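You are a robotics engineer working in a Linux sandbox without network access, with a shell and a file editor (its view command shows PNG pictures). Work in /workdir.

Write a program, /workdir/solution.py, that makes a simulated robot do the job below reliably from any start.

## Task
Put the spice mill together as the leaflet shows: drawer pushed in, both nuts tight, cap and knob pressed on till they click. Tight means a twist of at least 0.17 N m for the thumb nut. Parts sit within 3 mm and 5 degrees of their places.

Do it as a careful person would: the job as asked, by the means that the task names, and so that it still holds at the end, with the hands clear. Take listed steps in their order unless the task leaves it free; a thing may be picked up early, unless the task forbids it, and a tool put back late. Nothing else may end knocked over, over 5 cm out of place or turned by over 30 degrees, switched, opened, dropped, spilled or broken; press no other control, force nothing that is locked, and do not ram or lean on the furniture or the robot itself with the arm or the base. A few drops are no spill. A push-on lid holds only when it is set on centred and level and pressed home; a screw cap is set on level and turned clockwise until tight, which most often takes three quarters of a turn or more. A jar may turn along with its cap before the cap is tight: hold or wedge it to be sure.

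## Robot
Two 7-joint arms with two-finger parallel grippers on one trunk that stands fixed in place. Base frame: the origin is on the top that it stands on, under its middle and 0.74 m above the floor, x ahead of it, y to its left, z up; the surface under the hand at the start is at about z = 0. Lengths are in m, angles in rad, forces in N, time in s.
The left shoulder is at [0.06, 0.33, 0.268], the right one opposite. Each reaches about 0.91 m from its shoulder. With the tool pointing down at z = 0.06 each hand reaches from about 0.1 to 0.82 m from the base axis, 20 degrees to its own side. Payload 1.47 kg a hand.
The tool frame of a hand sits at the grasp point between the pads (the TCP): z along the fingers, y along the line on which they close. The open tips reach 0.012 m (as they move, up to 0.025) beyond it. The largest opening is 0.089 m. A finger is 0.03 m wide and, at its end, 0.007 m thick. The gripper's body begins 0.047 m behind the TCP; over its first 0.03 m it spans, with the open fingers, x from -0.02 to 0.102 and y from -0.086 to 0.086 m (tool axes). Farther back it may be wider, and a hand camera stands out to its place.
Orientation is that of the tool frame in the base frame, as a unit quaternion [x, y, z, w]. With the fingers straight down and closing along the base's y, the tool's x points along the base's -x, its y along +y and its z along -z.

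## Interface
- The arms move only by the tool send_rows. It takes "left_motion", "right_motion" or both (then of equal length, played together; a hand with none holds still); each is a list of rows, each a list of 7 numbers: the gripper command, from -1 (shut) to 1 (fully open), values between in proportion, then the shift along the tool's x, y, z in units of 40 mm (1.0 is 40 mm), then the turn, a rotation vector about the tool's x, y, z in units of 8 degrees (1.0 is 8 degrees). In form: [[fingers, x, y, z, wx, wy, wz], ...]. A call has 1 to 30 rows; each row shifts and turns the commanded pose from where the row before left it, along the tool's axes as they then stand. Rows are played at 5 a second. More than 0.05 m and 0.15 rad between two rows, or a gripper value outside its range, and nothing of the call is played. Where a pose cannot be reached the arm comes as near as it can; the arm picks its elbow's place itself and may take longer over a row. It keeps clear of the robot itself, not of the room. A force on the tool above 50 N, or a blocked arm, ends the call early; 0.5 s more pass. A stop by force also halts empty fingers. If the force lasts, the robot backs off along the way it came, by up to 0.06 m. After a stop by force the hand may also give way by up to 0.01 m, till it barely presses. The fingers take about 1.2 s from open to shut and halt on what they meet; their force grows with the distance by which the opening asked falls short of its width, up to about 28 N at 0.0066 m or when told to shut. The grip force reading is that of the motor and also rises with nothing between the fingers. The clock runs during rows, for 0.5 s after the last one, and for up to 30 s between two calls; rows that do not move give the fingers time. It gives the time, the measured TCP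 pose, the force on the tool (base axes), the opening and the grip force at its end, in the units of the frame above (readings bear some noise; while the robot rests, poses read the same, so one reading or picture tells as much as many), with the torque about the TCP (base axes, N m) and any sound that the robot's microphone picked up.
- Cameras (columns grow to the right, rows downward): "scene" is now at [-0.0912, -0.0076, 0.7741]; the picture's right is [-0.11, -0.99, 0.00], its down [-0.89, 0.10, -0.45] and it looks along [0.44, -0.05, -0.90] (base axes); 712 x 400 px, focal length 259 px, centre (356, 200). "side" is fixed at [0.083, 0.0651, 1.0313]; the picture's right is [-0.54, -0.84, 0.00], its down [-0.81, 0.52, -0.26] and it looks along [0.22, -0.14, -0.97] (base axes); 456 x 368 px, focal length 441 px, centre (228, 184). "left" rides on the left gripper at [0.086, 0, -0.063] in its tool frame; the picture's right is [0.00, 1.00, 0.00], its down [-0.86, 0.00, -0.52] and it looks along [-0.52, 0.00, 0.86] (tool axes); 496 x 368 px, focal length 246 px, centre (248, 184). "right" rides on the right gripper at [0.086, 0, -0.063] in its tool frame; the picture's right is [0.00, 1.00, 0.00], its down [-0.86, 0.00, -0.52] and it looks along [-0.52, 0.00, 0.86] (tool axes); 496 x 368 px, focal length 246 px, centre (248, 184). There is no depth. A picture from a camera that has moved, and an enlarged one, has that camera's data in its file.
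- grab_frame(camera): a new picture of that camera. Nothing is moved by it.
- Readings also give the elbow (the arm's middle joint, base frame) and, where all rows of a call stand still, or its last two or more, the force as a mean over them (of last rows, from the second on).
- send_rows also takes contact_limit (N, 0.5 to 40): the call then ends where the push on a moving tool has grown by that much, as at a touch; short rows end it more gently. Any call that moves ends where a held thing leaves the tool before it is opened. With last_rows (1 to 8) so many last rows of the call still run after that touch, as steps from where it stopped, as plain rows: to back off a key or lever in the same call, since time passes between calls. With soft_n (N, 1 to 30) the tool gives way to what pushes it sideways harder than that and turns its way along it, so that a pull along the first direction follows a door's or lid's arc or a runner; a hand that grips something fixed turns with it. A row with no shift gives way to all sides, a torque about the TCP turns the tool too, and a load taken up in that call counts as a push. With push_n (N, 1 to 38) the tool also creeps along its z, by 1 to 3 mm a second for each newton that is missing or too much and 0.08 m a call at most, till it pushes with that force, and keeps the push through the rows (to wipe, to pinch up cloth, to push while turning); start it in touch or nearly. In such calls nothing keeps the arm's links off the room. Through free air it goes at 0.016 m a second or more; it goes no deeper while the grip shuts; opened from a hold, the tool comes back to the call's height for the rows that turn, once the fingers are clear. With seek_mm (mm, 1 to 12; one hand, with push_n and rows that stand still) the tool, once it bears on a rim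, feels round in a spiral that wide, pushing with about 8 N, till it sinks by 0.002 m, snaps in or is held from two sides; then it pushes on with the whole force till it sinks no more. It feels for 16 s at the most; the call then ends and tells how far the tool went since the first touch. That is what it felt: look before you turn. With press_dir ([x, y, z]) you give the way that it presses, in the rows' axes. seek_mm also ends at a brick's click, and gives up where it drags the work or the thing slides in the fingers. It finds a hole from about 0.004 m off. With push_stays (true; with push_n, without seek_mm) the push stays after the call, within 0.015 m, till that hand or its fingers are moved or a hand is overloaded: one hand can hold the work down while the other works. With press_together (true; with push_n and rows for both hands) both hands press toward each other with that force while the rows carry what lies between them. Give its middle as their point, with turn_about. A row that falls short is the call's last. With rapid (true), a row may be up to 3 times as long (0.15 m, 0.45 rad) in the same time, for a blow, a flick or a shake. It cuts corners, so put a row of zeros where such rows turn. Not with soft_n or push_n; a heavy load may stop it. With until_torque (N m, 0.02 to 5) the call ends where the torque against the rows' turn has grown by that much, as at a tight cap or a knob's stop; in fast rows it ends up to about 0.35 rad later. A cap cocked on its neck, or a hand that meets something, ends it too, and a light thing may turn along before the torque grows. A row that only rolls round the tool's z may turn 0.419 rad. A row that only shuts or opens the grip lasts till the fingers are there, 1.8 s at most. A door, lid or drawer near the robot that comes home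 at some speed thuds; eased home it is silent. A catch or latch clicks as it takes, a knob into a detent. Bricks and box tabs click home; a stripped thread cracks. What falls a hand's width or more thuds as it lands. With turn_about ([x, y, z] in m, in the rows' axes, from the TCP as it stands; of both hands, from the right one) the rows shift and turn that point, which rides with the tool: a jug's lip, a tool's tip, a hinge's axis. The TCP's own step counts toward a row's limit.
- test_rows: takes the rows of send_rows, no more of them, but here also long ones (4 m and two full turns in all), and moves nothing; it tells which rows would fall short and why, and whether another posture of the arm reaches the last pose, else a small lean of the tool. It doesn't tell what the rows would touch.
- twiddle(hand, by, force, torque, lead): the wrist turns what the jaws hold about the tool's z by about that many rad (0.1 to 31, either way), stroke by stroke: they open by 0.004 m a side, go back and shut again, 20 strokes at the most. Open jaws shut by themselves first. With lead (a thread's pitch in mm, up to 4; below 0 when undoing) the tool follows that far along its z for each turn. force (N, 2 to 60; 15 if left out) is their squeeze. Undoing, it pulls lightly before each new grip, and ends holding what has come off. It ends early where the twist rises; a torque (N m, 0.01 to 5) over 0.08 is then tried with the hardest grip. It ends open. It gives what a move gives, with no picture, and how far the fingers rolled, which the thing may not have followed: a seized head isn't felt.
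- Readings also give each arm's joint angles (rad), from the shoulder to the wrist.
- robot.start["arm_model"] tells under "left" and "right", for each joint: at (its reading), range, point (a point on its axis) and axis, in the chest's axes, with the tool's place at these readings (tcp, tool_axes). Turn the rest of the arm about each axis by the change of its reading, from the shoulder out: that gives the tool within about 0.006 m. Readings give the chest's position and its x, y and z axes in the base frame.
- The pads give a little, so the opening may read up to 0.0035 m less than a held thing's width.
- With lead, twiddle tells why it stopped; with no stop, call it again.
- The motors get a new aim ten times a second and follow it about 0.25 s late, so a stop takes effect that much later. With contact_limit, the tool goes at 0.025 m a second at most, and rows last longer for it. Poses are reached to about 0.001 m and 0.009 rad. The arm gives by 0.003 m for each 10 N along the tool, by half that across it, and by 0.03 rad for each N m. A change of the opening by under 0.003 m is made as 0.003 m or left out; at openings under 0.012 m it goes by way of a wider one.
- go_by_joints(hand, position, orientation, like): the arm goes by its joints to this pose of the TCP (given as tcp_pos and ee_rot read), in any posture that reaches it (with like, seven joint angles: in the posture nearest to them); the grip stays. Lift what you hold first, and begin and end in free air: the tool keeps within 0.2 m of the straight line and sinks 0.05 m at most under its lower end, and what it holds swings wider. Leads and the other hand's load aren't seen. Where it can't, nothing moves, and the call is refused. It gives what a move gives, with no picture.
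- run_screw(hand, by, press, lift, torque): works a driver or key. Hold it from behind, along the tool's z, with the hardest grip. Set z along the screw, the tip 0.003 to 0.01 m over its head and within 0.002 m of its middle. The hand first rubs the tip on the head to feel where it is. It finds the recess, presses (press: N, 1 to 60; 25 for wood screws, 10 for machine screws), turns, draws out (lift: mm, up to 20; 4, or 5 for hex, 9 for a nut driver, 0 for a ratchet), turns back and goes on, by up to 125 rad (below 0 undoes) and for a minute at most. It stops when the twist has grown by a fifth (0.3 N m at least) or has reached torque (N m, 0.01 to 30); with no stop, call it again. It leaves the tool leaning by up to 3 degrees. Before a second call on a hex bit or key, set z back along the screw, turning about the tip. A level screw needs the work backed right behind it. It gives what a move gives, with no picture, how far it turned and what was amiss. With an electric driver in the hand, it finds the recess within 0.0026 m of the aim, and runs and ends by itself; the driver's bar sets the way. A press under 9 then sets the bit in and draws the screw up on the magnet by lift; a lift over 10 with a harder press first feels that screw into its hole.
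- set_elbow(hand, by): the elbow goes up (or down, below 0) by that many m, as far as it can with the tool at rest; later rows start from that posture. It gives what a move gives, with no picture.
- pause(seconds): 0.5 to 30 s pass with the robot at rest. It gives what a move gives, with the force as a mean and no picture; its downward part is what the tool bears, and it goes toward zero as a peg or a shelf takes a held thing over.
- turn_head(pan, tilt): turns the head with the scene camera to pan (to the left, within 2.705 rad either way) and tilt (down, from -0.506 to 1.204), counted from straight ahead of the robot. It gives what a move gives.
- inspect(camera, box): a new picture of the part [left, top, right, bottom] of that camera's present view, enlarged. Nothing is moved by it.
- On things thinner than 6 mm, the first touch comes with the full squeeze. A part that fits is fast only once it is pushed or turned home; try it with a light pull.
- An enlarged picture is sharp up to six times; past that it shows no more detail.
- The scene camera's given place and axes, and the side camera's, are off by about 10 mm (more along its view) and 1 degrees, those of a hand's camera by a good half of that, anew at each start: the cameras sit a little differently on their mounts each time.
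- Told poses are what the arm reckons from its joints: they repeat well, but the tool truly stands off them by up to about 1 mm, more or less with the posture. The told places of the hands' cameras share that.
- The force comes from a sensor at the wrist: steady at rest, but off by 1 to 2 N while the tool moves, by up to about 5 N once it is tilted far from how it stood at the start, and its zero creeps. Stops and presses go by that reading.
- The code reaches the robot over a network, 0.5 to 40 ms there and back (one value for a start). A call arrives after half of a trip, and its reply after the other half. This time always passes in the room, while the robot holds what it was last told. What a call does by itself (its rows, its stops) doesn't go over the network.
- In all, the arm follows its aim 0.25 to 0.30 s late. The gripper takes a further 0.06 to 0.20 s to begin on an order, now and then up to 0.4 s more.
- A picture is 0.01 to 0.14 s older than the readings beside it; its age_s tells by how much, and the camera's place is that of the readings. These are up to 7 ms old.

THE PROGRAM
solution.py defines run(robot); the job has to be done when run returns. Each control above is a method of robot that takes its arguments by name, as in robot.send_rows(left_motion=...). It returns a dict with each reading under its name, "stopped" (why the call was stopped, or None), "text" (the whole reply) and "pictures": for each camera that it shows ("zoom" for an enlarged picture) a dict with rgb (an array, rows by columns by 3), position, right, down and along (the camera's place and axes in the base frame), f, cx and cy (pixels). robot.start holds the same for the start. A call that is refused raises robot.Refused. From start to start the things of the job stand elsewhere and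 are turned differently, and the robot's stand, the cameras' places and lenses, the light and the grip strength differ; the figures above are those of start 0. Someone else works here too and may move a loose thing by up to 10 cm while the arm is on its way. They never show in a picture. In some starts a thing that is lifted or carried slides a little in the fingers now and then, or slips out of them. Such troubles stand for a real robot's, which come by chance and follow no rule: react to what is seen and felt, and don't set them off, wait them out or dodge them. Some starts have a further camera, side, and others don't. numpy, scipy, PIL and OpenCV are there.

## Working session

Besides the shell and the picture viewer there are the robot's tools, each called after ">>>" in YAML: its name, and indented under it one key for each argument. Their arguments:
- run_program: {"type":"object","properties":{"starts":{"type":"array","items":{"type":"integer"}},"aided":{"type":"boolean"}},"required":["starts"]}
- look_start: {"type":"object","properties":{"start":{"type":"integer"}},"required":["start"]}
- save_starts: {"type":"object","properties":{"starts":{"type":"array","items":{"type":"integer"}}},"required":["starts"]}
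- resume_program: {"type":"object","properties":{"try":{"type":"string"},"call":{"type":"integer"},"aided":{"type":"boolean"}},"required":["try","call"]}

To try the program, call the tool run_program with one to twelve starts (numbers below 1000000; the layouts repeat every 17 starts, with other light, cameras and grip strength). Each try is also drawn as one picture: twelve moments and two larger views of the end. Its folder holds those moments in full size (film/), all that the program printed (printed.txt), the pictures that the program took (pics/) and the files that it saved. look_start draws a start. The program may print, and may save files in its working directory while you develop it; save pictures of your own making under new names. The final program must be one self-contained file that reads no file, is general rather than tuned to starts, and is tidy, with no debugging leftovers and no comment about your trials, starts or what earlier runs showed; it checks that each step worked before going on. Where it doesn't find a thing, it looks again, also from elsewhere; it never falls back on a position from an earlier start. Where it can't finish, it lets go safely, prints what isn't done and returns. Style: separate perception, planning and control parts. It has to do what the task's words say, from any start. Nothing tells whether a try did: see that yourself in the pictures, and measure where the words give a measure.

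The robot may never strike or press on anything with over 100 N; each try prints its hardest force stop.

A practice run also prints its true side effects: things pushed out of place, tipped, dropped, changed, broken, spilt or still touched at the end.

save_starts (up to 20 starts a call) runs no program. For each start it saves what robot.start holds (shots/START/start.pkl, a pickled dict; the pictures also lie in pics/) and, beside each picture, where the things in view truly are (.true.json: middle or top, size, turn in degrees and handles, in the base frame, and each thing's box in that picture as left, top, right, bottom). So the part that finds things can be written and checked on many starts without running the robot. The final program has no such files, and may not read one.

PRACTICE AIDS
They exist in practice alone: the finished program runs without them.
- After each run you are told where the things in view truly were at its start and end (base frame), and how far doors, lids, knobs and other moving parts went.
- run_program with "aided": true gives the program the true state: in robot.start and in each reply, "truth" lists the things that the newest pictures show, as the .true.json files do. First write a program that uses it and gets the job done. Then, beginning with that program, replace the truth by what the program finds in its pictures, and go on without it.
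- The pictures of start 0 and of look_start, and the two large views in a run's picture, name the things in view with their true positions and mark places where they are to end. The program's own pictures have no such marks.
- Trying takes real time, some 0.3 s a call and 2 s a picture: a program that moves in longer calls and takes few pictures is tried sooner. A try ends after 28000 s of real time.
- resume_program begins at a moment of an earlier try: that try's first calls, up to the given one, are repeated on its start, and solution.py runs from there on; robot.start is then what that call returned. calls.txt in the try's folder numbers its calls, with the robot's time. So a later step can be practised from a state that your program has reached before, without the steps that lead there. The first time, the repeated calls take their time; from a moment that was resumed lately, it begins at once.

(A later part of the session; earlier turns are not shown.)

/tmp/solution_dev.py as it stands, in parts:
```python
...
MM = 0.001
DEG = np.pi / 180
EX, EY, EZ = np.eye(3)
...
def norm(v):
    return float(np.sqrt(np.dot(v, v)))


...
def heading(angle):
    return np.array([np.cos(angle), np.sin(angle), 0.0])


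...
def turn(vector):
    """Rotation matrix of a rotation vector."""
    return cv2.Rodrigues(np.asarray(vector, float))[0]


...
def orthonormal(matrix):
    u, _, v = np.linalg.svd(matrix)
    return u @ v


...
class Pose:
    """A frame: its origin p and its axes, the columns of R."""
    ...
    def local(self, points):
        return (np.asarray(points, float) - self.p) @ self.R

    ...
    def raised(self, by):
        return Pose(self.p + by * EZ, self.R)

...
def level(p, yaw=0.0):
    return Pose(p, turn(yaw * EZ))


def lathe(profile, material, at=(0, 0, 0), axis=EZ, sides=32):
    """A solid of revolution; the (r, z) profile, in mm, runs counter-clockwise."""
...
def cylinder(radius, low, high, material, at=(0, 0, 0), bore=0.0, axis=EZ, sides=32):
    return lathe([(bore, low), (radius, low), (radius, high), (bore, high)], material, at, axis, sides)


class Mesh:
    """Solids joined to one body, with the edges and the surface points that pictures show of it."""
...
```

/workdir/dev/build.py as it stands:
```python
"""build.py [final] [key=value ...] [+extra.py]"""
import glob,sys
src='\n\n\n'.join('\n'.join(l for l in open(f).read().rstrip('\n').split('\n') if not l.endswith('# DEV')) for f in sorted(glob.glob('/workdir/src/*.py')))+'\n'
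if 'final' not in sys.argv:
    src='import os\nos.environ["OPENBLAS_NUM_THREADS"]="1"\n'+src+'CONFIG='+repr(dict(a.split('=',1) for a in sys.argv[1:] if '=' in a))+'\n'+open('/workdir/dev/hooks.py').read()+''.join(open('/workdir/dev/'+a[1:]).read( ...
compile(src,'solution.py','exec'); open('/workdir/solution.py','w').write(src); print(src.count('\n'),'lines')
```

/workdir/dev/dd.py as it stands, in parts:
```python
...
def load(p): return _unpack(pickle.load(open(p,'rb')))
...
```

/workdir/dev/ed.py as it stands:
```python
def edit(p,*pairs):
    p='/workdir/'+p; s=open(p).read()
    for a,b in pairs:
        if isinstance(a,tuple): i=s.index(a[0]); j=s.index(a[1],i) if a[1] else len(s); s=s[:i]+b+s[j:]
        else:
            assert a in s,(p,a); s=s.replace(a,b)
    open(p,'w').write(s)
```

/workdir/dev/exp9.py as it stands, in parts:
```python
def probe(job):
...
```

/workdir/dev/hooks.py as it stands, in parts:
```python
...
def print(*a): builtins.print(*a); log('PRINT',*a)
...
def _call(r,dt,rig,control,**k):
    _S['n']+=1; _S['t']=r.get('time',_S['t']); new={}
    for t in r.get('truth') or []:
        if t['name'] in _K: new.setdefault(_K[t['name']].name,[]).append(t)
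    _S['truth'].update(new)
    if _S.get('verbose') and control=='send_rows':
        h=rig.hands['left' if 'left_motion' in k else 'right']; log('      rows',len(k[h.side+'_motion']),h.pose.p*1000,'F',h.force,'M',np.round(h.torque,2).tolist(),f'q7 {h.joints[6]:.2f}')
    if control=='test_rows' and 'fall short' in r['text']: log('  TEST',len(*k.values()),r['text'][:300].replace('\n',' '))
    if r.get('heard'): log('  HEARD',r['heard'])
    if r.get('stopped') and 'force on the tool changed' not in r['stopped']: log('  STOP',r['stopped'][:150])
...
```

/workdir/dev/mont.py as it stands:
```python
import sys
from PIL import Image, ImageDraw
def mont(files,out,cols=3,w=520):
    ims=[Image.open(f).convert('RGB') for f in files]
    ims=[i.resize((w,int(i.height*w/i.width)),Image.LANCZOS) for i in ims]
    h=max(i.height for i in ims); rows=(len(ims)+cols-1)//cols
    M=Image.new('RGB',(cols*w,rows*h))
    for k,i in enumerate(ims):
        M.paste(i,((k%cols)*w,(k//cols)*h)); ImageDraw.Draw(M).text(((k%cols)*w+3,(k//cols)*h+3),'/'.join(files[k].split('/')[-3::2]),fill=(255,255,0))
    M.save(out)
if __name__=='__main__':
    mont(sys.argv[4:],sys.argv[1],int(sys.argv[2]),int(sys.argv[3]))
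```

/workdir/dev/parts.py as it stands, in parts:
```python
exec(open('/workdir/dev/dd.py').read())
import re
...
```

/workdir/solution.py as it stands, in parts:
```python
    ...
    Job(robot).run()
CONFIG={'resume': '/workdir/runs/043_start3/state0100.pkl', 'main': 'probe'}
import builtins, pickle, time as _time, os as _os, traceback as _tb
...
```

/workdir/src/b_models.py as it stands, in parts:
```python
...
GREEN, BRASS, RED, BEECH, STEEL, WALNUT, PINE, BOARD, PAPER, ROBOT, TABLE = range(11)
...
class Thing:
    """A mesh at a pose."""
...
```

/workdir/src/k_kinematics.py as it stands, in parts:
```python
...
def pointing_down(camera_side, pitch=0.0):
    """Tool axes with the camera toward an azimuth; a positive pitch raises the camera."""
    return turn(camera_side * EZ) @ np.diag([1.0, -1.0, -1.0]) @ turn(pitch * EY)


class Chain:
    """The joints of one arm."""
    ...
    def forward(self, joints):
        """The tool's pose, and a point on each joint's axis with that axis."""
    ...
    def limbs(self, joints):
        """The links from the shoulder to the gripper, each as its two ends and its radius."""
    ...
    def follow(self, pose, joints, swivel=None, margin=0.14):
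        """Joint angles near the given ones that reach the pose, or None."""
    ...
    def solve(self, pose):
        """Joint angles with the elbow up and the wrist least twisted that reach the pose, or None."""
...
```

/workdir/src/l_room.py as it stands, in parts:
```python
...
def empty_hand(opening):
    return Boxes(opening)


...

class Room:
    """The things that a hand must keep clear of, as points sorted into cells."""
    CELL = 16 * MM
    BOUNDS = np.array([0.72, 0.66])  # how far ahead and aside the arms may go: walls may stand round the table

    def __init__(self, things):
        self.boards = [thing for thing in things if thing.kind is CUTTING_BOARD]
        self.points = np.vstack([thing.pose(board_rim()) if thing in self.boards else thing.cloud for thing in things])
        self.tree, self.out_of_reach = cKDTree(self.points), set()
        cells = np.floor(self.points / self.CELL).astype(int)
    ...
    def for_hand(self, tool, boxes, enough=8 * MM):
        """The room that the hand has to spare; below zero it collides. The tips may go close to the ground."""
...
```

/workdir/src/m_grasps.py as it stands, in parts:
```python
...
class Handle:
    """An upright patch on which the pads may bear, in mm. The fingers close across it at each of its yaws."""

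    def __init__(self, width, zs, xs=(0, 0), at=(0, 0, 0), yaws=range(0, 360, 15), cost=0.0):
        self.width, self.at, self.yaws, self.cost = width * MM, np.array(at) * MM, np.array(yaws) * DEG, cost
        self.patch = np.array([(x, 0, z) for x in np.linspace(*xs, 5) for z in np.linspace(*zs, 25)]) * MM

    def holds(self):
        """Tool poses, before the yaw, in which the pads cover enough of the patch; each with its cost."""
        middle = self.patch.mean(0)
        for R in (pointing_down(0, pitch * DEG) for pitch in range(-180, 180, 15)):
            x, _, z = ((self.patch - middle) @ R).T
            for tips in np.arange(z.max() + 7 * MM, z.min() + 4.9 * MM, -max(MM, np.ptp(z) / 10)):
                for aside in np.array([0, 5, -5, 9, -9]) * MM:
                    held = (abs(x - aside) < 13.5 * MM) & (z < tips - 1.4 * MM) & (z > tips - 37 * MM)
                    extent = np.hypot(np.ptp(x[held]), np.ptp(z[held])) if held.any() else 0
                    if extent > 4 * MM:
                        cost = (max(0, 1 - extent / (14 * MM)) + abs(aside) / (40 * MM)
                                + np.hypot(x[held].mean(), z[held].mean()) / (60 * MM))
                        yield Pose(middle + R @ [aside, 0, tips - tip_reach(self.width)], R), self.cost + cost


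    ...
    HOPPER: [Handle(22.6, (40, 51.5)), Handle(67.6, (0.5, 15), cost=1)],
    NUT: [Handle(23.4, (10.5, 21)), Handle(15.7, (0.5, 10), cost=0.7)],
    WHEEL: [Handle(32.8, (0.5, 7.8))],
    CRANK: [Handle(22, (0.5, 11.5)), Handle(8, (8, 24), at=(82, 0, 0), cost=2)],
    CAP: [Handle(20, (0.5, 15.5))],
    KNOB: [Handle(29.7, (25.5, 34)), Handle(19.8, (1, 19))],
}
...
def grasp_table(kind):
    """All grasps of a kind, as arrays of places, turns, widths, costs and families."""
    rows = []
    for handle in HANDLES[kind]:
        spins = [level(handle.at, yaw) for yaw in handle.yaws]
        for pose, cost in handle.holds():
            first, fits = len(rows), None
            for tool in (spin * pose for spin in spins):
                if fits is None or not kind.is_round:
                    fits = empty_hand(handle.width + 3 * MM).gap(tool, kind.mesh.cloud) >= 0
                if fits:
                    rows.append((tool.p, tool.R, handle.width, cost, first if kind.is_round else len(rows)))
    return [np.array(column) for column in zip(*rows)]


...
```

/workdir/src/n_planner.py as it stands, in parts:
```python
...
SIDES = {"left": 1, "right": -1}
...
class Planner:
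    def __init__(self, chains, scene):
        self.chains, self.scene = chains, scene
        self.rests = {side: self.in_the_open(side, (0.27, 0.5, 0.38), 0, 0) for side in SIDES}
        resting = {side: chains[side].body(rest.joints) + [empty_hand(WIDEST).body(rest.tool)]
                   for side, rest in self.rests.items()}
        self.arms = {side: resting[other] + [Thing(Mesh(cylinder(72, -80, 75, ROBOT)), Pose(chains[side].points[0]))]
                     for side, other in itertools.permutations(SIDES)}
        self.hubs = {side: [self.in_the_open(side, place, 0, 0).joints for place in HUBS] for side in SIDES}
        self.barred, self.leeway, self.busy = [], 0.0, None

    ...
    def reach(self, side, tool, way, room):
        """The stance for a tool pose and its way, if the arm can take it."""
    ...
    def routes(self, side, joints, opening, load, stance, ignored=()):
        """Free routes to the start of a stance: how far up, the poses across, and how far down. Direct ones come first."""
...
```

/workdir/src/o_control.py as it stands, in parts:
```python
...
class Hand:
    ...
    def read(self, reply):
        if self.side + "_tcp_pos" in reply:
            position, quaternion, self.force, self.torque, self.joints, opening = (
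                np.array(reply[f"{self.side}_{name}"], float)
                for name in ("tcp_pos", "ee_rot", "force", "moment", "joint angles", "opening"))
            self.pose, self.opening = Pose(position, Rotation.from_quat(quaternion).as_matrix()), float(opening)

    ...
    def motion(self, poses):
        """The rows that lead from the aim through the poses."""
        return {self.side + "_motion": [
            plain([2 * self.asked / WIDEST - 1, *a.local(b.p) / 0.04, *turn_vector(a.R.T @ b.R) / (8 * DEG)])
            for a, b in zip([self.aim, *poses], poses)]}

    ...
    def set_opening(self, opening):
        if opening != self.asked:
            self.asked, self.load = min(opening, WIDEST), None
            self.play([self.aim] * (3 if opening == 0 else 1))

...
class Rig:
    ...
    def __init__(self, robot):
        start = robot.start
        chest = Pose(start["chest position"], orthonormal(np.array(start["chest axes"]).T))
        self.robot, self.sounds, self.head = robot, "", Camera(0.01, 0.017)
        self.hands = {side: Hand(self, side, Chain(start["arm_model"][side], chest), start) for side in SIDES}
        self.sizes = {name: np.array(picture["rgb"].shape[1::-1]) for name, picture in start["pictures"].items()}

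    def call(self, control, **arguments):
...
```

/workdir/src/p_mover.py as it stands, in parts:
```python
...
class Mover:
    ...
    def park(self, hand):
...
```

```bash
cd /workdir && cat > /tmp/a.py <<'EOF'
exec(open('/workdir/dev/dd.py').read())
import re
out,J=pickle.load(open('/workdir/runs/044_start3/probe.pkl','rb'))
st=pickle.load(open('/workdir/runs/043_start3/state0100.pkl','rb'))['start']
chest=Pose(st["chest position"],orthonormal(np.array(st["chest axes"]).T)); CH={s:Chain(st['arm_model'][s],chest) for s in SIDES}
print(Counter(re.sub(r'.*\(row \d+: ([^;]*);.*',r'\1',o[6].replace('\n',' '))[:50] if 'fall short' in o[6] else 'ok' for o in out))
for o in out:
    side,op,p,R,q,n,txt,ga,gh=o
    if 'fall short' in txt:
        t=txt.replace('\n',' '); m=re.search(r'short: row ([\d, ]*)\(row \d+: ([^;]*); short by ([\d.]+) m and ([\d.]+) rad; (\w+ \w+)',t)
        T=Pose(p,R); w=T([0,0,-.2])
        print(side[0],int(op*1000),(p*1000).astype(int),f't{180-T.tilt/DEG:.0f} az{T.yaw/DEG:.0f}',(w*1000).astype(int),f'ga {ga*1000:.0f} gh {gh*1000:.0f} n{n}',m and (m[1].strip()[-12:],m[2][-14:],m[3],m[5]))
EOF
python3 /tmp/a.py | head -120
```

```text
Counter({'ok': 545, 'the arm would meet the other arm': 30, "the arm would meet the robot's body": 4, 'joint 2, 4 at its end (1 is at the shoulder)': 1})
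r 45 [  2 127 123] t8 az33 [ 26 142 321] ga 15 gh 18 n22 (', 20, 21, 22', ' the other arm', '0.023', 'another posture')
r 45 [ 239 -182   81] t51 az86 [ 229 -337  207] ga 45 gh 43 n21 ('19, 20, 21', ' the shoulder)', '0.025', 'another posture')
r 45 [ 56 138 100] t27 az-163 [142 165 278] ga 23 gh 14 n20 (', 18, 19, 20', ' the other arm', '0.016', 'another posture')
l 45 [ 194 -147  138] t24 az19 [ 118 -173  322] ga 11 gh 1 n21 ('21', ' the other arm', '0.011', 'no clear')
l 45 [133 -70  57] t22 az78 [ 117 -143  242] ga 21 gh 17 n21 ('20, 21', ' the other arm', '0.01', 'no clear')
l 45 [  40 -144   60] t7 az-177 [  17 -145  259] ga 11 gh 33 n22 ('18, 19, 20', ' the other arm', '0.058', 'another posture')
l 45 [ 171 -237   39] t30 az131 [ 236 -313  212] ga 25 gh 25 n20 ('20', "e robot's body", '0.016', 'no clear')
r 45 [ 85 156 125] t7 az-114 [ 74 133 324] ga 40 gh 20 n21 (', 19, 20, 21', ' the other arm', '0.015', 'no clear')
r 45 [215 112 109] t30 az-36 [133 171 282] ga 9 gh 18 n21 ('20, 21', ' the other arm', '0.021', 'no clear')
r 45 [152  66  57] t34 az135 [ 74 145 223] ga 31 gh 20 n21 (', 19, 20, 21', ' the other arm', '0.027', 'no clear')
r 45 [112 228 111] t64 az137 [242 105 200] ga 90 gh 4 n23 ('21, 22, 23', ' the other arm', '0.031', 'another posture')
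l 45 [ 138 -445  127] t48 az-143 [ 257 -355  260] ga 29 gh 12 n20 ('20', "e robot's body", '0.004', 'no clear')
r 45 [118 100 116] t7 az113 [107 123 314] ga 56 gh 21 n21 (', 19, 20, 21', ' the other arm', '0.039', 'another posture')
r 45 [174 354  87] t46 az165 [312 317 226] ga 95 gh 8 n20 ('20', "e robot's body", '0.011', 'no clear')
r 45 [ 60 124  74] t9 az119 [ 75  98 271] ga 32 gh 23 n21 (', 19, 20, 21', ' the other arm', '0.024', 'another posture')
l 45 [  13 -152   73] t11 az13 [  52 -143  269] ga 25 gh 34 n22 (', 20, 21, 22', ' the other arm', '0.048', 'another posture')
r 45 [ 79 141  40] t7 az66 [ 88 163 238] ga 7 gh 24 n21 (', 19, 20, 21', ' the other arm', '0.022', 'no clear')
l 45 [167 -68 106] t35 az44 [  85 -148  270] ga 16 gh 29 n22 (', 20, 21, 22', ' the other arm', '0.004', 'no clear')
r 45 [ 74 145 117] t30 az133 [142  73 291] ga 66 gh 27 n21 (', 19, 20, 21', ' the other arm', '0.035', 'another posture')
l 45 [ 207 -177   33] t39 az-9 [  82 -157  188] ga 40 gh 31 n21 (', 19, 20, 21', ' the other arm', '0.041', 'another posture')
r 45 [106 184  56] t41 az174 [236 169 207] ga 79 gh 26 n23 ('19, 20, 21', ' the other arm', '0.022', 'another posture')
l 45 [ 177 -185   62] t26 az-139 [ 243 -129  242] ga 100 gh 39 n19 ('15, 16, 17', ' the other arm', '0.006', 'another posture')
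r 45 [190  99  59] t43 az-19 [ 62 143 205] ga 38 gh 35 n22 (', 20, 21, 22', ' the other arm', '0.044', 'another posture')
r 45 [271 212 119] t51 az35 [144 122 245] ga 38 gh 37 n21 (', 19, 20, 21', ' the other arm', '0.018', 'another posture')
r 45 [147 430 138] t30 az-42 [220 364 312] ga 22 gh 4 n20 (', 18, 19, 20', ' the other arm', '0.011', 'no clear')
r 88 [222 125  67] t34 az-12 [114 149 234] ga 21 gh 35 n21 ('19, 20, 21', ' the other arm', '0.028', 'no clear')
l 88 [ 284 -158  115] t37 az10 [ 164 -179  274] ga 13 gh 25 n20 ('20', ' the other arm', '0.015', 'no clear')
l 88 [ 117 -205   43] t44 az151 [ 238 -272  187] ga 46 gh 2 n21 (', 19, 20, 21', ' the other arm', '0.025', 'no clear')
l 88 [207 -81  83] t32 az64 [ 160 -175  254] ga 5 gh 47 n20 ('20', ' the other arm', '0.015', 'no clear')
l 88 [  56 -197   46] t59 az-163 [ 219 -147  150] ga 101 gh 17 n23 (', 20, 21, 22', ' the other arm', '0.053', 'another posture')
l 88 [  74 -140   36] t1 az-19 [  72 -140  236] ga 36 gh 26 n22 ('18, 19', ' the other arm', '0.022', 'another posture')
r 88 [ 91 122  87] t16 az148 [ 43 152 279] ga 14 gh 23 n22 (', 20, 21, 22', ' the other arm', '0.016', 'no clear')
r 88 [142 141 100] t12 az21 [102 126 296] ga 49 gh 14 n21 ('17, 18, 19', ' the other arm', '0.028', 'another posture')
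r 88 [151 312 104] t67 az142 [296 199 184] ga 97 gh 5 n22 ('20, 21, 22', "e robot's body", '0.016', 'no clear')
r 88 [ 90 134  73] t7 az-27 [ 68 145 271] ga 24 gh 17 n21 (', 19, 20, 21', ' the other arm', '0.005', 'no clear')
```

```bash
cd /workdir && cat > /tmp/a.py <<'EOF'
exec(open('/workdir/dev/dd.py').read())
import re
out,J=pickle.load(open('/workdir/runs/044_start3/probe.pkl','rb'))
st=pickle.load(open('/workdir/runs/043_start3/state0100.pkl','rb'))['start']
chest=Pose(st["chest position"],orthonormal(np.array(st["chest axes"]).T)); CH={s:Chain(st['arm_model'][s],chest) for s in SIDES}
for s in SIDES:
    print(s,np.round(J[s],2).tolist()); print(CH[s].forward(J[s])[1]*1000); print([(a*1000).round().tolist() for a,b,r in CH[s].limbs(J[s])])
rows=[]
for side,op,p,R,q,n,txt,ga,gh in out:
    t=txt.replace('\n',' '); m=re.search(r'short: row ([\d, ]*)\(row \d+: ([^;]*); short by ([\d.]+) m',t)
    bad=set(map(int,m[1].split(','))) if m else set()
    if m and 'other arm' not in m[2]: continue
    other='left' if side=='right' else 'right'
    for k,up in enumerate((0,.015,.04,.075)):
        row=n-k
        if bad and min(bad)<row and row not in bad: continue
        T=Pose(p,R).raised(up); qq=CH[side].follow(T,q)
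        if qq is None: continue
        rows.append((side,op,T,qq,row in bad))
print(len(rows),sum(r[4] for r in rows))
def handdist(T,op,P):
    b=empty_hand(op); L=T.local(P); g=np.maximum(abs(L[:,None]-b.ranges.mean(2))-np.ptp(b.ranges,axis=2)/2,0); return np.linalg.norm(g,axis=2)
F=[]
for side,op,T,qq,bad in rows:
    other='left' if side=='right' else 'right'
    S=CH[other].points[0]
    P=np.linspace(S-[0,0,.1],S+[0,0,.03],6)
    hd=handdist(T,op,P).min()
    balls=np.vstack([np.linspace(np.r_[a,r],np.r_[b,r],6) for a,b,r in CH[side].limbs(qq)[3:]])
    ad=(np.linalg.norm(balls[:,None,:3]-P,axis=2).min(1)-balls[:,3]).min()
    F.append((min(hd,ad),hd,ad,bad,side=='left'))
F=np.array(F)
for left in(0,1):
  G=F[F[:,4]==left]
  for lo in np.arange(.07,.2,.01):
    s=(G[:,0]>=lo)&(G[:,0]<lo+.01); print(left,f'{lo:.2f}',s.sum(),int(G[s,3].sum()))
pickle.dump([(r[0],r[1],r[2].p,r[2].R,r[3],r[4]) for r in rows],open('/tmp/rows.pkl','wb'))
EOF
python3 /tmp/a.py
```

```text
left [-0.35, -0.7, -0.2, 2.19, -0.13, 1.64, -0.51]
[[  60.   330.1  268.1]
 [  60.   330.1  268.1]
 [-117.5  264.5  491.9]
 [ -84.2  287.8  525.1]
 [ 203.4  461.7  627. ]
 [ 203.4  461.7  627. ]
 [ 269.4  499.4  529.9]]
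[[60.0, 330.0, 198.0], [79.0, 279.0, 268.0], [-64.0, 284.0, 425.0], [-84.0, 288.0, 525.0], [-20.0, 336.0, 608.0], [203.0, 462.0, 627.0], [269.0, 499.0, 600.0]]
right [-0.33, -0.7, -0.21, 2.19, -0.14, 1.65, -0.51]
[[  60.2 -329.9  268.1]
 [  60.2 -329.9  268.1]
 [-118.9 -268.3  491.6]
 [ -85.5 -291.5  524.9]
 [ 203.5 -463.3  626.4]
 [ 203.5 -463.3  626.4]
 [ 269.9 -499.9  529.1]]
[[60.0, -330.0, 198.0], [78.0, -278.0, 268.0], [-65.0, -287.0, 425.0], [-85.0, -291.0, 525.0], [-21.0, -339.0, 608.0], [203.0, -463.0, 626.0], [270.0, -500.0, 599.0]]
2288 93
0 0.07 0 0
0 0.08 18 5
0 0.09 17 2
0 0.10 28 2
0 0.11 66 30
0 0.12 60 10
0 0.13 80 8
0 0.14 62 2
0 0.15 54 1
0 0.16 51 0
0 0.17 19 0
0 0.18 35 0
0 0.19 42 0
1 0.07 9 2
1 0.08 6 1
1 0.09 15 0
1 0.10 47 2
1 0.11 55 11
1 0.12 60 7
1 0.13 46 3
1 0.14 65 0
1 0.15 42 0
1 0.16 12 0
1 0.17 27 0
1 0.18 13 0
1 0.19 5 0
```

```bash
cd /workdir && cat > /tmp/b.py <<'EOF'
exec(open('/workdir/dev/dd.py').read())
from scipy.optimize import minimize
st=pickle.load(open('/workdir/runs/043_start3/state0100.pkl','rb'))['start']
chest=Pose(st["chest position"],orthonormal(np.array(st["chest axes"]).T)); CH={s:Chain(st['arm_model'][s],chest) for s in SIDES}
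rows=pickle.load(open('/tmp/rows.pkl','rb'))
bad=np.array([r[5] for r in rows]); sg=np.array([[1,-SIDES[r[0]],1] for r in rows])
Tp=np.array([r[2] for r in rows]); TR=np.array([r[3] for r in rows])
rg=np.array([empty_hand(r[1]).ranges for r in rows]); mid=rg.mean(3); half=np.ptp(rg,axis=3)/2
balls=np.array([np.vstack([np.linspace(np.r_[a,r],np.r_[b,r],6) for a,b,r in CH[x[0]].limbs(x[4])[3:]]) for x in rows])
def dist(c):
    P=c*sg; L=np.einsum('ni,nij->nj',P-Tp,TR)
    hd=np.linalg.norm(np.maximum(abs(L[:,None]-mid)-half,0),axis=2).min(1)
    ad=(np.linalg.norm(balls[...,:3]-P[:,None],axis=2)-balls[...,3]).min(1)
    return hd,ad
def gap(x):
    g=[]
    for c in x.reshape(-1,4):
        hd,ad=dist(c[:3]); g.append(np.minimum(hd,ad)-c[3])
    return np.min(g,0)
def loss(x):
    g=gap(x)/.004; return (np.logaddexp(0,np.where(bad,g,-g))*np.where(bad,4,1)).sum()
for x0 in ([.08,.28,.27,.1],[.08,.28,.27,.1,.05,.27,.35,.08]):
    r=minimize(loss,x0,method='Nelder-Mead',options=dict(maxfev=2500)); g=gap(r.x)
    print(r.x*1000,r.fun,'missed',(bad&(g>0)).sum(),'false',(~bad&(g<0)).sum(),np.sort(g[bad])[-8:]*1000)
EOF
python3 /tmp/b.py
```

```text
[ 31.4 297.8 262.2 115.7] 219.54375121515017 missed 11 false 45 [ 2.4  2.8  3.1  4.2  8.3 11.  11.5 17.4]
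[ 44.4 279.2 256.2  95.3  24.6 336.3 370.7 135.8] 212.3092070668286 missed 11 false 43 [ 0.9  1.   2.6  2.9  4.3  7.8 10.8 15.5]
```

```bash
cd /workdir && cat > /tmp/e.py <<'EOF'
import sys; sys.path.insert(0,'/workdir/dev')
from ed import edit
edit('src/n_planner.py',
("""        self.arms = {side: resting[other] + [Thing(Mesh(cylinder(72, -80, 75, ROBOT)), Pose(chains[side].points[0]))]
                     for side, other in itertools.permutations(SIDES)}
""","""        self.arms = {side: resting[other] + shoulders(chains[side], chains[other])
                     for side, other in itertools.permutations(SIDES)}
"""))
edit('src/l_room.py',
("""class Room:
""","""def shoulders(chain, other):
    \"\"\"What the robot keeps an arm away from: its own shoulder and, more widely, that of the other arm.\"\"\"
    ball = [(120 * np.sin(angle).round(6), -120 * np.cos(angle)) for angle in np.linspace(0, np.pi, 11)]
    return [Thing(Mesh(cylinder(72, -80, 75, ROBOT)), Pose(chain.points[0])),
            Thing(Mesh(lathe(ball, ROBOT, sides=16)), Pose(other.points[0] * [0.55, 0.9, 0.98]))]


class Room:
"""))
EOF
python3 /tmp/e.py; cat > dev/exp9.py <<'EOF'
def probe(job):
    P,rig=job.planner,job.rig
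    for h in rig.hands.values(): job.mover.park(h)
    sc=job.scene; sc.loose=[]; sc.mill=[]; sc.fixed=sc.fixed[:3]
    rooms=P.rooms(sc.things); rnd=np.random.default_rng(2); out=[]
    body=np.vstack([t.cloud for t in sc.fixed])
    for opening in (0.045,0.088):
      for h in rig.hands.values(): h.set_opening(opening)
      n=0
      while n<(450 if opening<.05 else 150):
        side=['left','right'][rnd.integers(2)]; h=rig.hands[side]
        c=np.array([[0.06,.33,0],[.06,-.33,0],[0.06,.33,0],[.06,-.33,0],[0,0,0]][rnd.integers(5)])
        p=c+heading(rnd.uniform(-np.pi,np.pi))*rnd.uniform(.06,.2)+EZ*rnd.uniform(.03,.1)
        R=pointing_down(rnd.uniform(-np.pi,np.pi),rnd.uniform(-35,68)*DEG)
        tool=Pose(p,R); room=rooms[side]
        gh=empty_hand(opening).gap(tool,body,.08)
        if gh<0 or gh>.035 or p[0]<0: continue
        if room.for_hand(tool,empty_hand(opening))<0: continue
        st=P.reach(side,tool,[.015*EZ,.04*EZ,.075*EZ],room)
        if not st: continue
        q=h.chain.solve(tool)
        r=next(P.routes(side,h.joints,opening,None,st),None)
        if not r: continue
        up,across,down=r
        poses=[h.aim.raised(up), *across[::-len(across) // 18][::-1], *st.poses[::-1]]
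        txt=rig.call('test_rows',**h.motion(poses))['text']
        out.append((side,opening,tool.p,tool.R,q,len(poses),txt,0,gh)); n+=1
      pickle.dump((out,{s:h.joints for s,h in rig.hands.items()}),open('probe.pkl','wb'))
EOF
python3 dev/build.py resume=/workdir/runs/043_start3/state0100.pkl main=probe +exp9.py
```

```text
2918 lines
```

>>> resume_program:
  try: "043_start3"
  call: 100
  aided: true

```text
start 3: the program ran to its end; ended at 222 s after 608 calls; force stops 0; side effects: none; picture: runs/045_start3/film.png
truly, at the start (base frame, m): spice mill case middle [0.38, 0.02, 0.058], turned -90.0 degrees; mill drawer middle [0.223, -0.314, 0.033], turned -117.0 degrees; cone spindle middle [0.461, 0.231, 0.067], turned -165.0 degrees; burr ring middle [0.386, 0.372, 0.024], turned 17.0 degrees; mill hopper middle [0.193, 0.147, 0.038], turned -180.0 degrees; setting wheel middle [0.46, 0.158, 0.016], turned 151.0 degrees; mill crank middle [0.429, -0.258, 0.025], turned -77.0 degrees; thumb nut middle [0.359, -0.17, 0.023], turned 3.0 degrees; thumb nut middle [0.283, 0.046, 0.023], turned 28.0 degrees; spindle cap middle [0.249, -0.019, 0.02], turned -6.0 degrees; crank knob middle [0.082, 0.244, 0.013], turned 93.0 degrees; spice mill board middle [0.33, 0.02, 0.011], turned -90.0 degrees; spice mill leaflet middle [0.61, 0.021, 0.133], turned -91.0 degrees
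truly, at the end (base frame, m): spice mill case middle [0.38, 0.02, 0.058], turned -90.0 degrees; mill drawer middle [0.223, -0.314, 0.033], turned -117.0 degrees; cone spindle middle [0.461, 0.231, 0.067], turned -165.0 degrees; burr ring middle [0.386, 0.372, 0.024], turned 17.0 degrees; mill hopper middle [0.193, 0.147, 0.038], turned -180.0 degrees; setting wheel middle [0.46, 0.158, 0.016], turned 151.0 degrees; mill crank middle [0.429, -0.258, 0.025], turned -77.0 degrees; thumb nut middle [0.359, -0.17, 0.023], turned 3.0 degrees; thumb nut middle [0.283, 0.046, 0.023], turned 28.0 degrees; spindle cap middle [0.249, -0.019, 0.02], turned -6.0 degrees; crank knob middle [0.082, 0.244, 0.013], turned 93.0 degrees
```

```bash
cd /workdir && cat > /tmp/a.py <<'EOF'
exec(open('/workdir/dev/dd.py').read())
import re
out,J=pickle.load(open('/workdir/runs/045_start3/probe.pkl','rb'))
print(Counter(re.sub(r'.*\(row \d+: ([^;]*);.*',r'\1',o[6].replace('\n',' '))[:50] if 'fall short' in o[6] else 'ok' for o in out))
for o in out:
    side,op,p,R,q,n,txt,ga,gh=o
    if 'fall short' in txt:
        t=txt.replace('\n',' '); m=re.search(r'short: row ([\d, ]*)\(row \d+: ([^;]*); short by ([\d.]+) m and ([\d.]+) rad; (\w+ \w+)',t)
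        T=Pose(p,R); w=T([0,0,-.2])
        print(side[0],int(op*1000),(p*1000).astype(int),f't{180-T.tilt/DEG:.0f} az{T.yaw/DEG:.0f}',(w*1000).astype(int),f'gh {gh*1000:.0f}',m and ([n-int(k) for k in m[1].split(',')],m[2][-9:],m[3],m[5][:3]))
EOF
python3 /tmp/a.py | head -70
```

```text
Counter({'ok': 557, "the arm would meet the robot's body": 41, 'the arm would meet the other arm': 2})
l 45 [ 179 -315   31] t58 az-124 [ 274 -175  137] gh 18 ([2, 1, 0], "ot's body", '0.026', 'no ')
l 45 [ 154 -363   60] t61 az-165 [ 322 -318  158] gh 11 ([4, 3, 2, 1, 0], "ot's body", '0.017', 'no ')
r 45 [ 166 -330   91] t32 az-34 [ 254 -388  261] gh 14 ([4, 0], "ot's body", '0.005', 'no ')
r 45 [173 345  90] t51 az139 [292 243 214] gh 17 ([1, 0], "ot's body", '0.003', 'no ')
r 45 [167 334  41] t57 az156 [319 266 151] gh 16 ([2, 1, 0], "ot's body", '0.034', 'no ')
l 45 [ 158 -302   46] t33 az38 [ 245 -235  214] gh 16 ([2, 1, 0], "ot's body", '0.023', 'no ')
r 45 [176 318  52] t56 az112 [238 163 163] gh 19 ([2, 1, 0], "ot's body", '0.015', 'no ')
l 45 [ 183 -242   34] t27 az127 [ 237 -314  212] gh 33 ([0], "ot's body", '0.012', 'no ')
r 45 [140 379  75] t65 az163 [314 325 159] gh 6 ([4, 3, 2, 1, 0], "ot's body", '0.028', 'no ')
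r 45 [115 -77  53] t44 az123 [ 190 -192  199] gh 29 ([4], "ot's body", '0.015', 'ano')
r 45 [ 67 -32  49] t16 az-40 [109 -67 242] gh 0 ([1, 0], "ot's body", '0.003', 'no ')
l 45 [ 135 -399   31] t51 az-141 [ 255 -302  158] gh 0 ([4, 3, 2, 1, 0], "ot's body", '0.023', 'no ')
r 45 [ 133 -399   80] t32 az-38 [ 216 -464  250] gh 21 ([1, 0], "ot's body", '0.011', 'no ')
l 45 [ 169 -358   39] t67 az-122 [ 267 -202  117] gh 13 ([2, 1, 0], "ot's body", '0.035', 'no ')
r 45 [158 354  40] t51 az112 [217 209 165] gh 2 ([4, 3, 2, 1, 0], "ot's body", '0.025', 'no ')
l 45 [ 173 -369   32] t34 az27 [ 273 -318  197] gh 15 ([2, 1, 0], "ot's body", '0.031', 'ano')
r 45 [  33 -243   99] t34 az90 [  34 -132  265] gh 9 ([4], "ot's body", '0.007', 'no ')
r 45 [165 324  68] t67 az124 [269 173 146] gh 13 ([4, 3, 2, 1, 0], "ot's body", '0.009', 'no ')
l 45 [ 119 -427   41] t55 az-146 [ 255 -335  156] gh 1 ([4, 3, 2, 1, 0], "ot's body", '0.032', 'no ')
r 45 [148 379  61] t57 az150 [293 294 170] gh 11 ([4, 3, 2, 1, 0], "ot's body", '0.019', 'no ')
l 45 [ 168 -340   39] t40 az-118 [ 228 -227  192] gh 10 ([4, 3, 2, 1, 0], "ot's body", '0.005', 'no ')
r 45 [ 168 -394   90] t53 az-127 [ 263 -266  211] gh 14 ([1, 0], "ot's body", '0.028', 'no ')
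l 45 [ 172 -394   30] t52 az-106 [ 216 -243  153] gh 9 ([4, 3, 2, 1, 0], "ot's body", '0.029', 'no ')
r 45 [148 252  30] t32 az-1 [255 250 198] gh 13 ([2, 1, 0], "ot's body", '0.031', 'ano')
r 45 [128 457  79] t61 az135 [253 335 177] gh 22 ([4, 3, 2, 1, 0], 'other arm', '0.005', 'no ')
r 45 [141 267  91] t68 az168 [322 230 166] gh 14 ([2, 1, 0], "ot's body", '0.035', 'no ')
l 45 [ 167 -277   47] t37 az-101 [ 190 -158  206] gh 19 ([2, 1, 0], "ot's body", '0.013', 'no ')
l 45 [145 349  99] t35 az-14 [255 320 263] gh 3 ([4, 2, 1, 0], "ot's body", '0.016', 'no ')
l 45 [ 163 -320   78] t57 az-123 [ 255 -179  186] gh 12 ([4, 3, 2, 1, 0], "ot's body", '0.01', 'no ')
r 88 [166 333  32] t29 az-21 [256 299 207] gh 23 ([2, 1, 0], "ot's body", '0.023', 'no ')
l 88 [56 74 30] t54 az-167 [215 109 146] gh 1 ([0], "ot's body", '0.012', 'ano')
r 88 [178 337  44] t61 az142 [317 230 140] gh 19 ([2, 1, 0], "ot's body", '0.01', 'no ')
r 88 [144 210  70] t41 az90 [143  79 221] gh 26 ([4, 3, 2, 1, 0], 'other arm', '0.011', 'ano')
r 88 [196 328  50] t30 az117 [241 239 223] gh 17 ([2, 1, 0], "ot's body", '0.004', 'no ')
r 88 [178 357  32] t55 az135 [292 241 147] gh 12 ([4, 3, 2, 1, 0], "ot's body", '0.006', 'no ')
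r 88 [159 309  46] t34 az5 [271 319 212] gh 22 ([2, 1, 0], "ot's body", '0.007', 'no ')
l 88 [ 158 -367   73] t47 az-142 [ 272 -277  209] gh 4 ([4, 3, 2, 1, 0], "ot's body", '0.028', 'no ')
r 88 [189 360  70] t28 az133 [252 291 247] gh 18 ([1, 0], "ot's body", '0.011', 'no ')
l 88 [ 144 -256   31] t27 az-5 [ 233 -264  210] gh 13 ([4, 3, 2, 1, 0], "ot's body", '0.007', 'no ')
r 88 [176 359  39] t46 az121 [249 236 179] gh 8 ([4, 3, 2, 1, 0], "ot's body", '0.013', 'no ')
r 88 [198 312  31] t48 az84 [182 165 166] gh 7 ([2, 1, 0], "ot's body", '0.026', 'no ')
r 88 [166 386  66] t42 az162 [292 345 216] gh 16 ([2, 1, 0], "ot's body", '0.025', 'no ')
r 88 [162 302  46] t32 az-47 [234 224 215] gh 17 ([2, 1, 0], "ot's body", '0.012', 'no ')
```

```bash
cd /workdir && cat > /tmp/b.py <<'EOF'
exec(open('/workdir/dev/dd.py').read())
import re
from scipy.optimize import minimize
rows=[]
for f in('044','045'):
  for side,op,p,R,q,n,txt,ga,gh in pickle.load(open(f'/workdir/runs/{f}_start3/probe.pkl','rb'))[0]:
    t=txt.replace('\n',' '); m=re.search(r'short: row ([\d, ]*)\(row \d+: ([^;]*); short by ([\d.]+) m',t)
    bad=set(map(int,m[1].split(','))) if m else set()
    if m and 'body' not in m[2] or abs(p[1])<.16: continue
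    for k,up in enumerate((0,.015,.04,.075)):
        rows.append((np.sign(p[1]),op,p+up*EZ,R,n-k in bad))
bad=np.array([r[4] for r in rows]); sg=np.array([[1,r[0],1] for r in rows]); print(len(rows),bad.sum())
Tp=np.array([r[2] for r in rows]); TR=np.array([r[3] for r in rows])
rg=np.array([empty_hand(r[1]).ranges for r in rows]); mid=rg.mean(3); half=np.ptp(rg,axis=3)/2
def dist(c):
    L=np.einsum('ni,nij->nj',c*sg-Tp,TR)
    return np.linalg.norm(np.maximum(abs(L[:,None]-mid)-half,0),axis=2)
def gap(x):
    return np.min([dist(np.array([x[0],x[1],z])).min(1) for z in np.linspace(x[2],x[3],8)],0)-x[4]
def loss(x):
    g=gap(x)/.003; return (np.logaddexp(0,np.where(bad,g,-g))*np.where(bad,3,1)).sum()
for x0 in ([.09,.33,.05,.15,.05],[.06,.33,.02,.12,.07]):
    r=minimize(loss,x0,method='Nelder-Mead',options=dict(maxfev=700)); g=gap(r.x)
    print(r.x*1000,r.fun,'missed',(bad&(g>0)).sum(),'false',(~bad&(g<0)).sum(),np.sort(g[bad])[-8:]*1000)
x=r.x
D=np.min([dist(np.array([.06,.33,z])) for z in np.linspace(0,.15,8)],0)
for k in np.flatnonzero(bad)[::3]: print((Tp[k]*1000).astype(int),(D[k,:6].min()*1000).round(),(D[k,6:]*1000).round())
print('ok min',(D[~bad][:,:6].min()*1000).round(),np.percentile(D[~bad][:,6:],[0,1,3],axis=0)*1000)
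EOF
python3 /tmp/b.py; ls start0/pics
```

```text
1988 123
[ 79.3 328.9  22.3  86.2  65.1] 171.13337501780234 missed 6 false 31 [-0.9 -0.8  0.5  1.1  4.9  5.4  9.5 22.2]
[ 79.2 329.   18.2  85.8  65.3] 171.18153308155843 missed 6 false 31 [-1.  -0.7  0.6  1.1  5.   5.4  9.6 22.4]
[ 171 -237   39] 108.0 [ 98. 167.  77.  95. 116. 126.]
[151 312 104] 66.0 [102. 134. 118. 133. 106. 169.]
[ 179 -315   31] 81.0 [142.  96. 111. 126.  91. 171.]
[ 154 -363   60] 61.0 [119.  90. 114. 125.  82. 168.]
[ 154 -363  135] 61.0 [119.  90. 116. 136. 115. 168.]
[173 345 105] 74.0 [ 88. 134. 102. 117.  98. 163.]
[167 334  81] 71.0 [102. 123. 125. 135.  92. 179.]
[ 158 -302   86] 70.0 [ 91. 109. 104. 103. 138. 103.]
[176 318  92] 78.0 [ 83. 140.  90. 107.  97. 153.]
[140 379  90] 56.0 [ 75. 118.  97. 113.  90. 153.]
[ 135 -399   31] 65.0 [125.  58.  52.  69.  73. 115.]
[ 135 -399  106] 65.0 [125.  57.  51.  75.  79. 115.]
[ 169 -358   39] 74.0 [138.  75.  81. 102.  88. 141.]
[158 354  40] 64.0 [ 57. 124.  51.  69.  72. 115.]
[158 354 115] 64.0 [ 58. 125.  52.  79.  81. 114.]
[ 173 -369   72] 81.0 [ 89. 135.  95.  99. 139. 103.]
[165 324 108] 66.0 [ 82. 129. 101. 120. 105. 158.]
[ 119 -427   56] 78.0 [137.  68.  51.  71.  87. 110.]
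[148 379  61] 63.0 [ 70. 124.  82.  98.  73. 144.]
[148 379 136] 63.0 [ 71. 124.  87. 112. 102. 145.]
[ 168 -340   79] 71.0 [130.  68.  65.  77.  76. 129.]
[ 168 -394  105] 89.0 [149.  81.  69.  93. 102. 130.]
[ 172 -394   70] 91.0 [149.  80.  58.  77.  98. 103.]
[148 252  45] 80.0 [ 90. 130.  99. 100. 141.  98.]
[141 267 106] 67.0 [122. 101. 128. 144. 117. 179.]
[ 167 -277   62] 81.0 [138.  85.  89.  97.  72. 152.]
[145 349 114] 53.0 [ 97.  74.  89.  97. 122. 104.]
[ 163 -320   93] 65.0 [126.  79.  95. 109.  89. 154.]
[166 333  32] 79.0 [129.  97. 103.  99. 139.  91.]
[178 337  44] 77.0 [106. 162. 121. 136.  96. 179.]
[196 328  50] 82.0 [ 82. 177.  77.  97.  94. 150.]
[178 357  32] 69.0 [ 84. 166.  92. 113.  87. 160.]
[178 357 107] 69.0 [ 85. 166.  92. 116. 106. 160.]
[159 309  86] 79.0 [101. 124. 108. 107. 141. 107.]
[ 158 -367  113] 53.0 [148.  67.  75.  97.  87. 141.]
[189 360  85] 79.0 [ 81. 173.  76.  94.  90. 147.]
[ 144 -256   71] 65.0 [146.  76.  80.  81. 127.  83.]
[176 359  54] 64.0 [ 64. 165.  62.  88.  87. 136.]
[198 312  31] 81.0 [ 72. 184.  59.  94. 111. 131.]
[166 386  66] 73.0 [ 92. 159.  99. 108.  73. 163.]
[162 302  46] 70.0 [135.  91.  98.  96. 135.  91.]
ok min 55.0 [[ 72.9  75.7  58.6  84.1  62.8  93. ]
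 [ 87.2  88.   76.4  94.9  80.1 100.5]
 [ 92.9  93.6  80.   99.2  87.5 108.7]]
000_left.json
000_left.png
000_right.json
000_right.png
000_scene.json
000_scene.png
000_side.json
000_side.png
```

View /workdir/runs/043_start3/film.png

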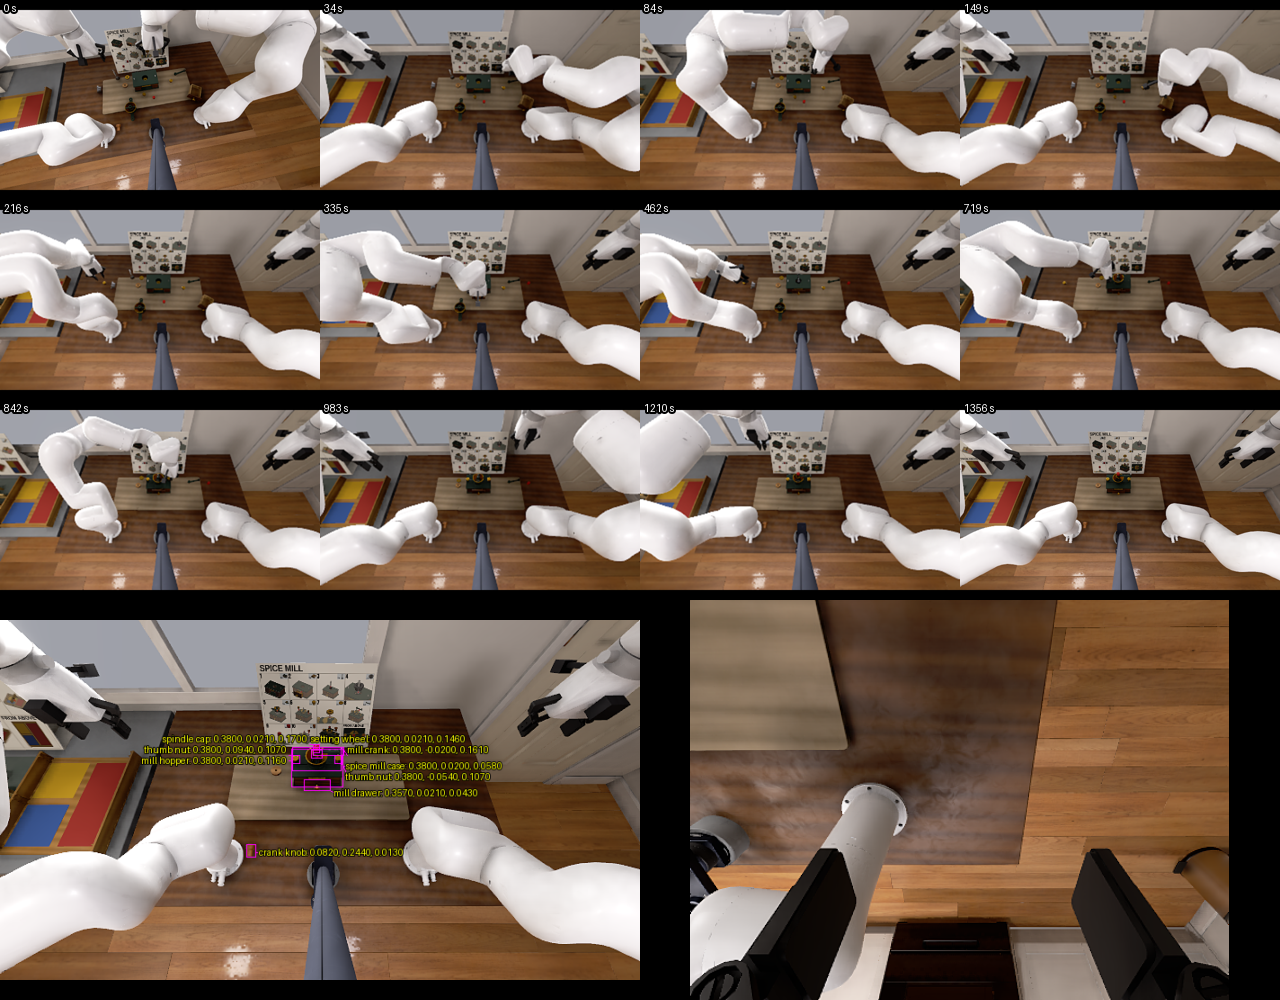

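```bash
cd /workdir && cat > /tmp/e.py <<'EOF'
import sys; sys.path.insert(0,'/workdir/dev')
from ed import edit
edit('src/n_planner.py',
("resting[other] + shoulders(chains[side], chains[other])","resting[other] + shunned(chains[side], chains[other])"))
edit('src/l_room.py',
(("def shoulders(chain, other):","class Room:"),'''def shunned(chain, other):
    """What the robot keeps an arm out of: the pedestals, its own shoulder and, more widely, that of the other arm."""
    ball = [(120 * np.sin(angle).round(6), -120 * np.cos(angle)) for angle in np.linspace(0, np.pi, 11)]
    feet = [Thing(Mesh(cylinder(66, 0, 140, ROBOT, (19, 0, 0))), Pose(c.points[0] * [1, 1, 0])) for c in (chain, other)]
    return [*feet, Thing(Mesh(cylinder(72, -80, 75, ROBOT)), Pose(chain.points[0])),
            Thing(Mesh(lathe(ball, ROBOT, sides=16)), Pose(other.points[0] * [0.55, 0.9, 0.98]))]


'''))
edit('src/m_grasps.py',
('''    """An upright patch on which the pads may bear, in mm. The fingers close across it at each of its yaws."""

    def __init__(self, width, zs, xs=(0, 0), at=(0, 0, 0), yaws=range(0, 360, 15), cost=0.0):
        self.width, self.at, self.yaws, self.cost = width * MM, np.array(at) * MM, np.array(yaws) * DEG, cost
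        self.patch = np.array([(x, 0, z) for x in np.linspace(*xs, 5) for z in np.linspace(*zs, 25)]) * MM
''','''    """An upright patch on which the pads may bear, in mm. The fingers close across it in each of its frames."""

    def __init__(self, width, zs, xs=(0, 0), at=(0, 0, 0), yaws=range(0, 360, 15), cost=0.0):
        self.width, self.cost = width * MM, cost
        self.frames = [level(np.array(at) * MM, yaw * DEG) for yaw in yaws]
        self.patch = np.array([(x, 0, z) for x in np.linspace(*xs, 5) for z in np.linspace(*zs, 25)]) * MM

    @classmethod
    def end_to_end(cls, length, radius):
        """The two ends of a round part, for when it lies where the fingers have no room beside it."""
        handle = cls(length, (-radius, radius), (-radius, radius), cost=3)
        handle.frames = [Pose(length / 2 * MM * EZ, turn(sense * np.pi / 2 * EX)) for sense in (1, -1)]
        return handle
'''),
("        spins = [level(handle.at, yaw) for yaw in handle.yaws]\n",""),
("for tool in (spin * pose for spin in spins):","for tool in (frame * pose for frame in handle.frames):"),
("Handle(15.7, (0.5, 10), cost=0.7)]","Handle(15.7, (0.5, 10), cost=0.7), Handle.end_to_end(22, 5)]"),
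("CAP: [Handle(20, (0.5, 15.5))]","CAP: [Handle(20, (0.5, 15.5)), Handle.end_to_end(16, 6)]"),
("Handle(19.8, (1, 19))]","Handle(19.8, (1, 19)), Handle.end_to_end(40, 5)]"))
EOF
python3 /tmp/e.py; cat dev/ed.py; cat dev/par.sh; ls runs/043_start4/v00[89]*drawer* runs/043_start4/v014*drawer*; python3 dev/mont.py /tmp/m.png 2 640 $(ls runs/043_start4/v009*examinedrawer* runs/043_start4/v0134*drawer* runs/043_start4/v0146*drawer*)
```

```text
def edit(p,*pairs):
    p='/workdir/'+p; s=open(p).read()
    for a,b in pairs:
        if isinstance(a,tuple): i=s.index(a[0]); j=s.index(a[1],i) if a[1] else len(s); s=s[:i]+b+s[j:]
        else:
            assert a in s,(p,a); s=s.replace(a,b)
    open(p,'w').write(s)
#!/bin/bash
# par.sh script [args]: all 17 layouts on two CPUs
cd /workdir/dev; (python3 $1 0 1 2 3 4 5 6 7 8 > a.txt 2>&1 & python3 $1 9 10 11 12 13 14 15 16 > b.txt 2>&1; wait); cat a.txt b.txt
runs/043_start4/v0091_5_examinedrawer.jpg
runs/043_start4/v0091_6_examinedrawer.jpg
runs/043_start4/v0146_1_loaddrawer.jpg
```

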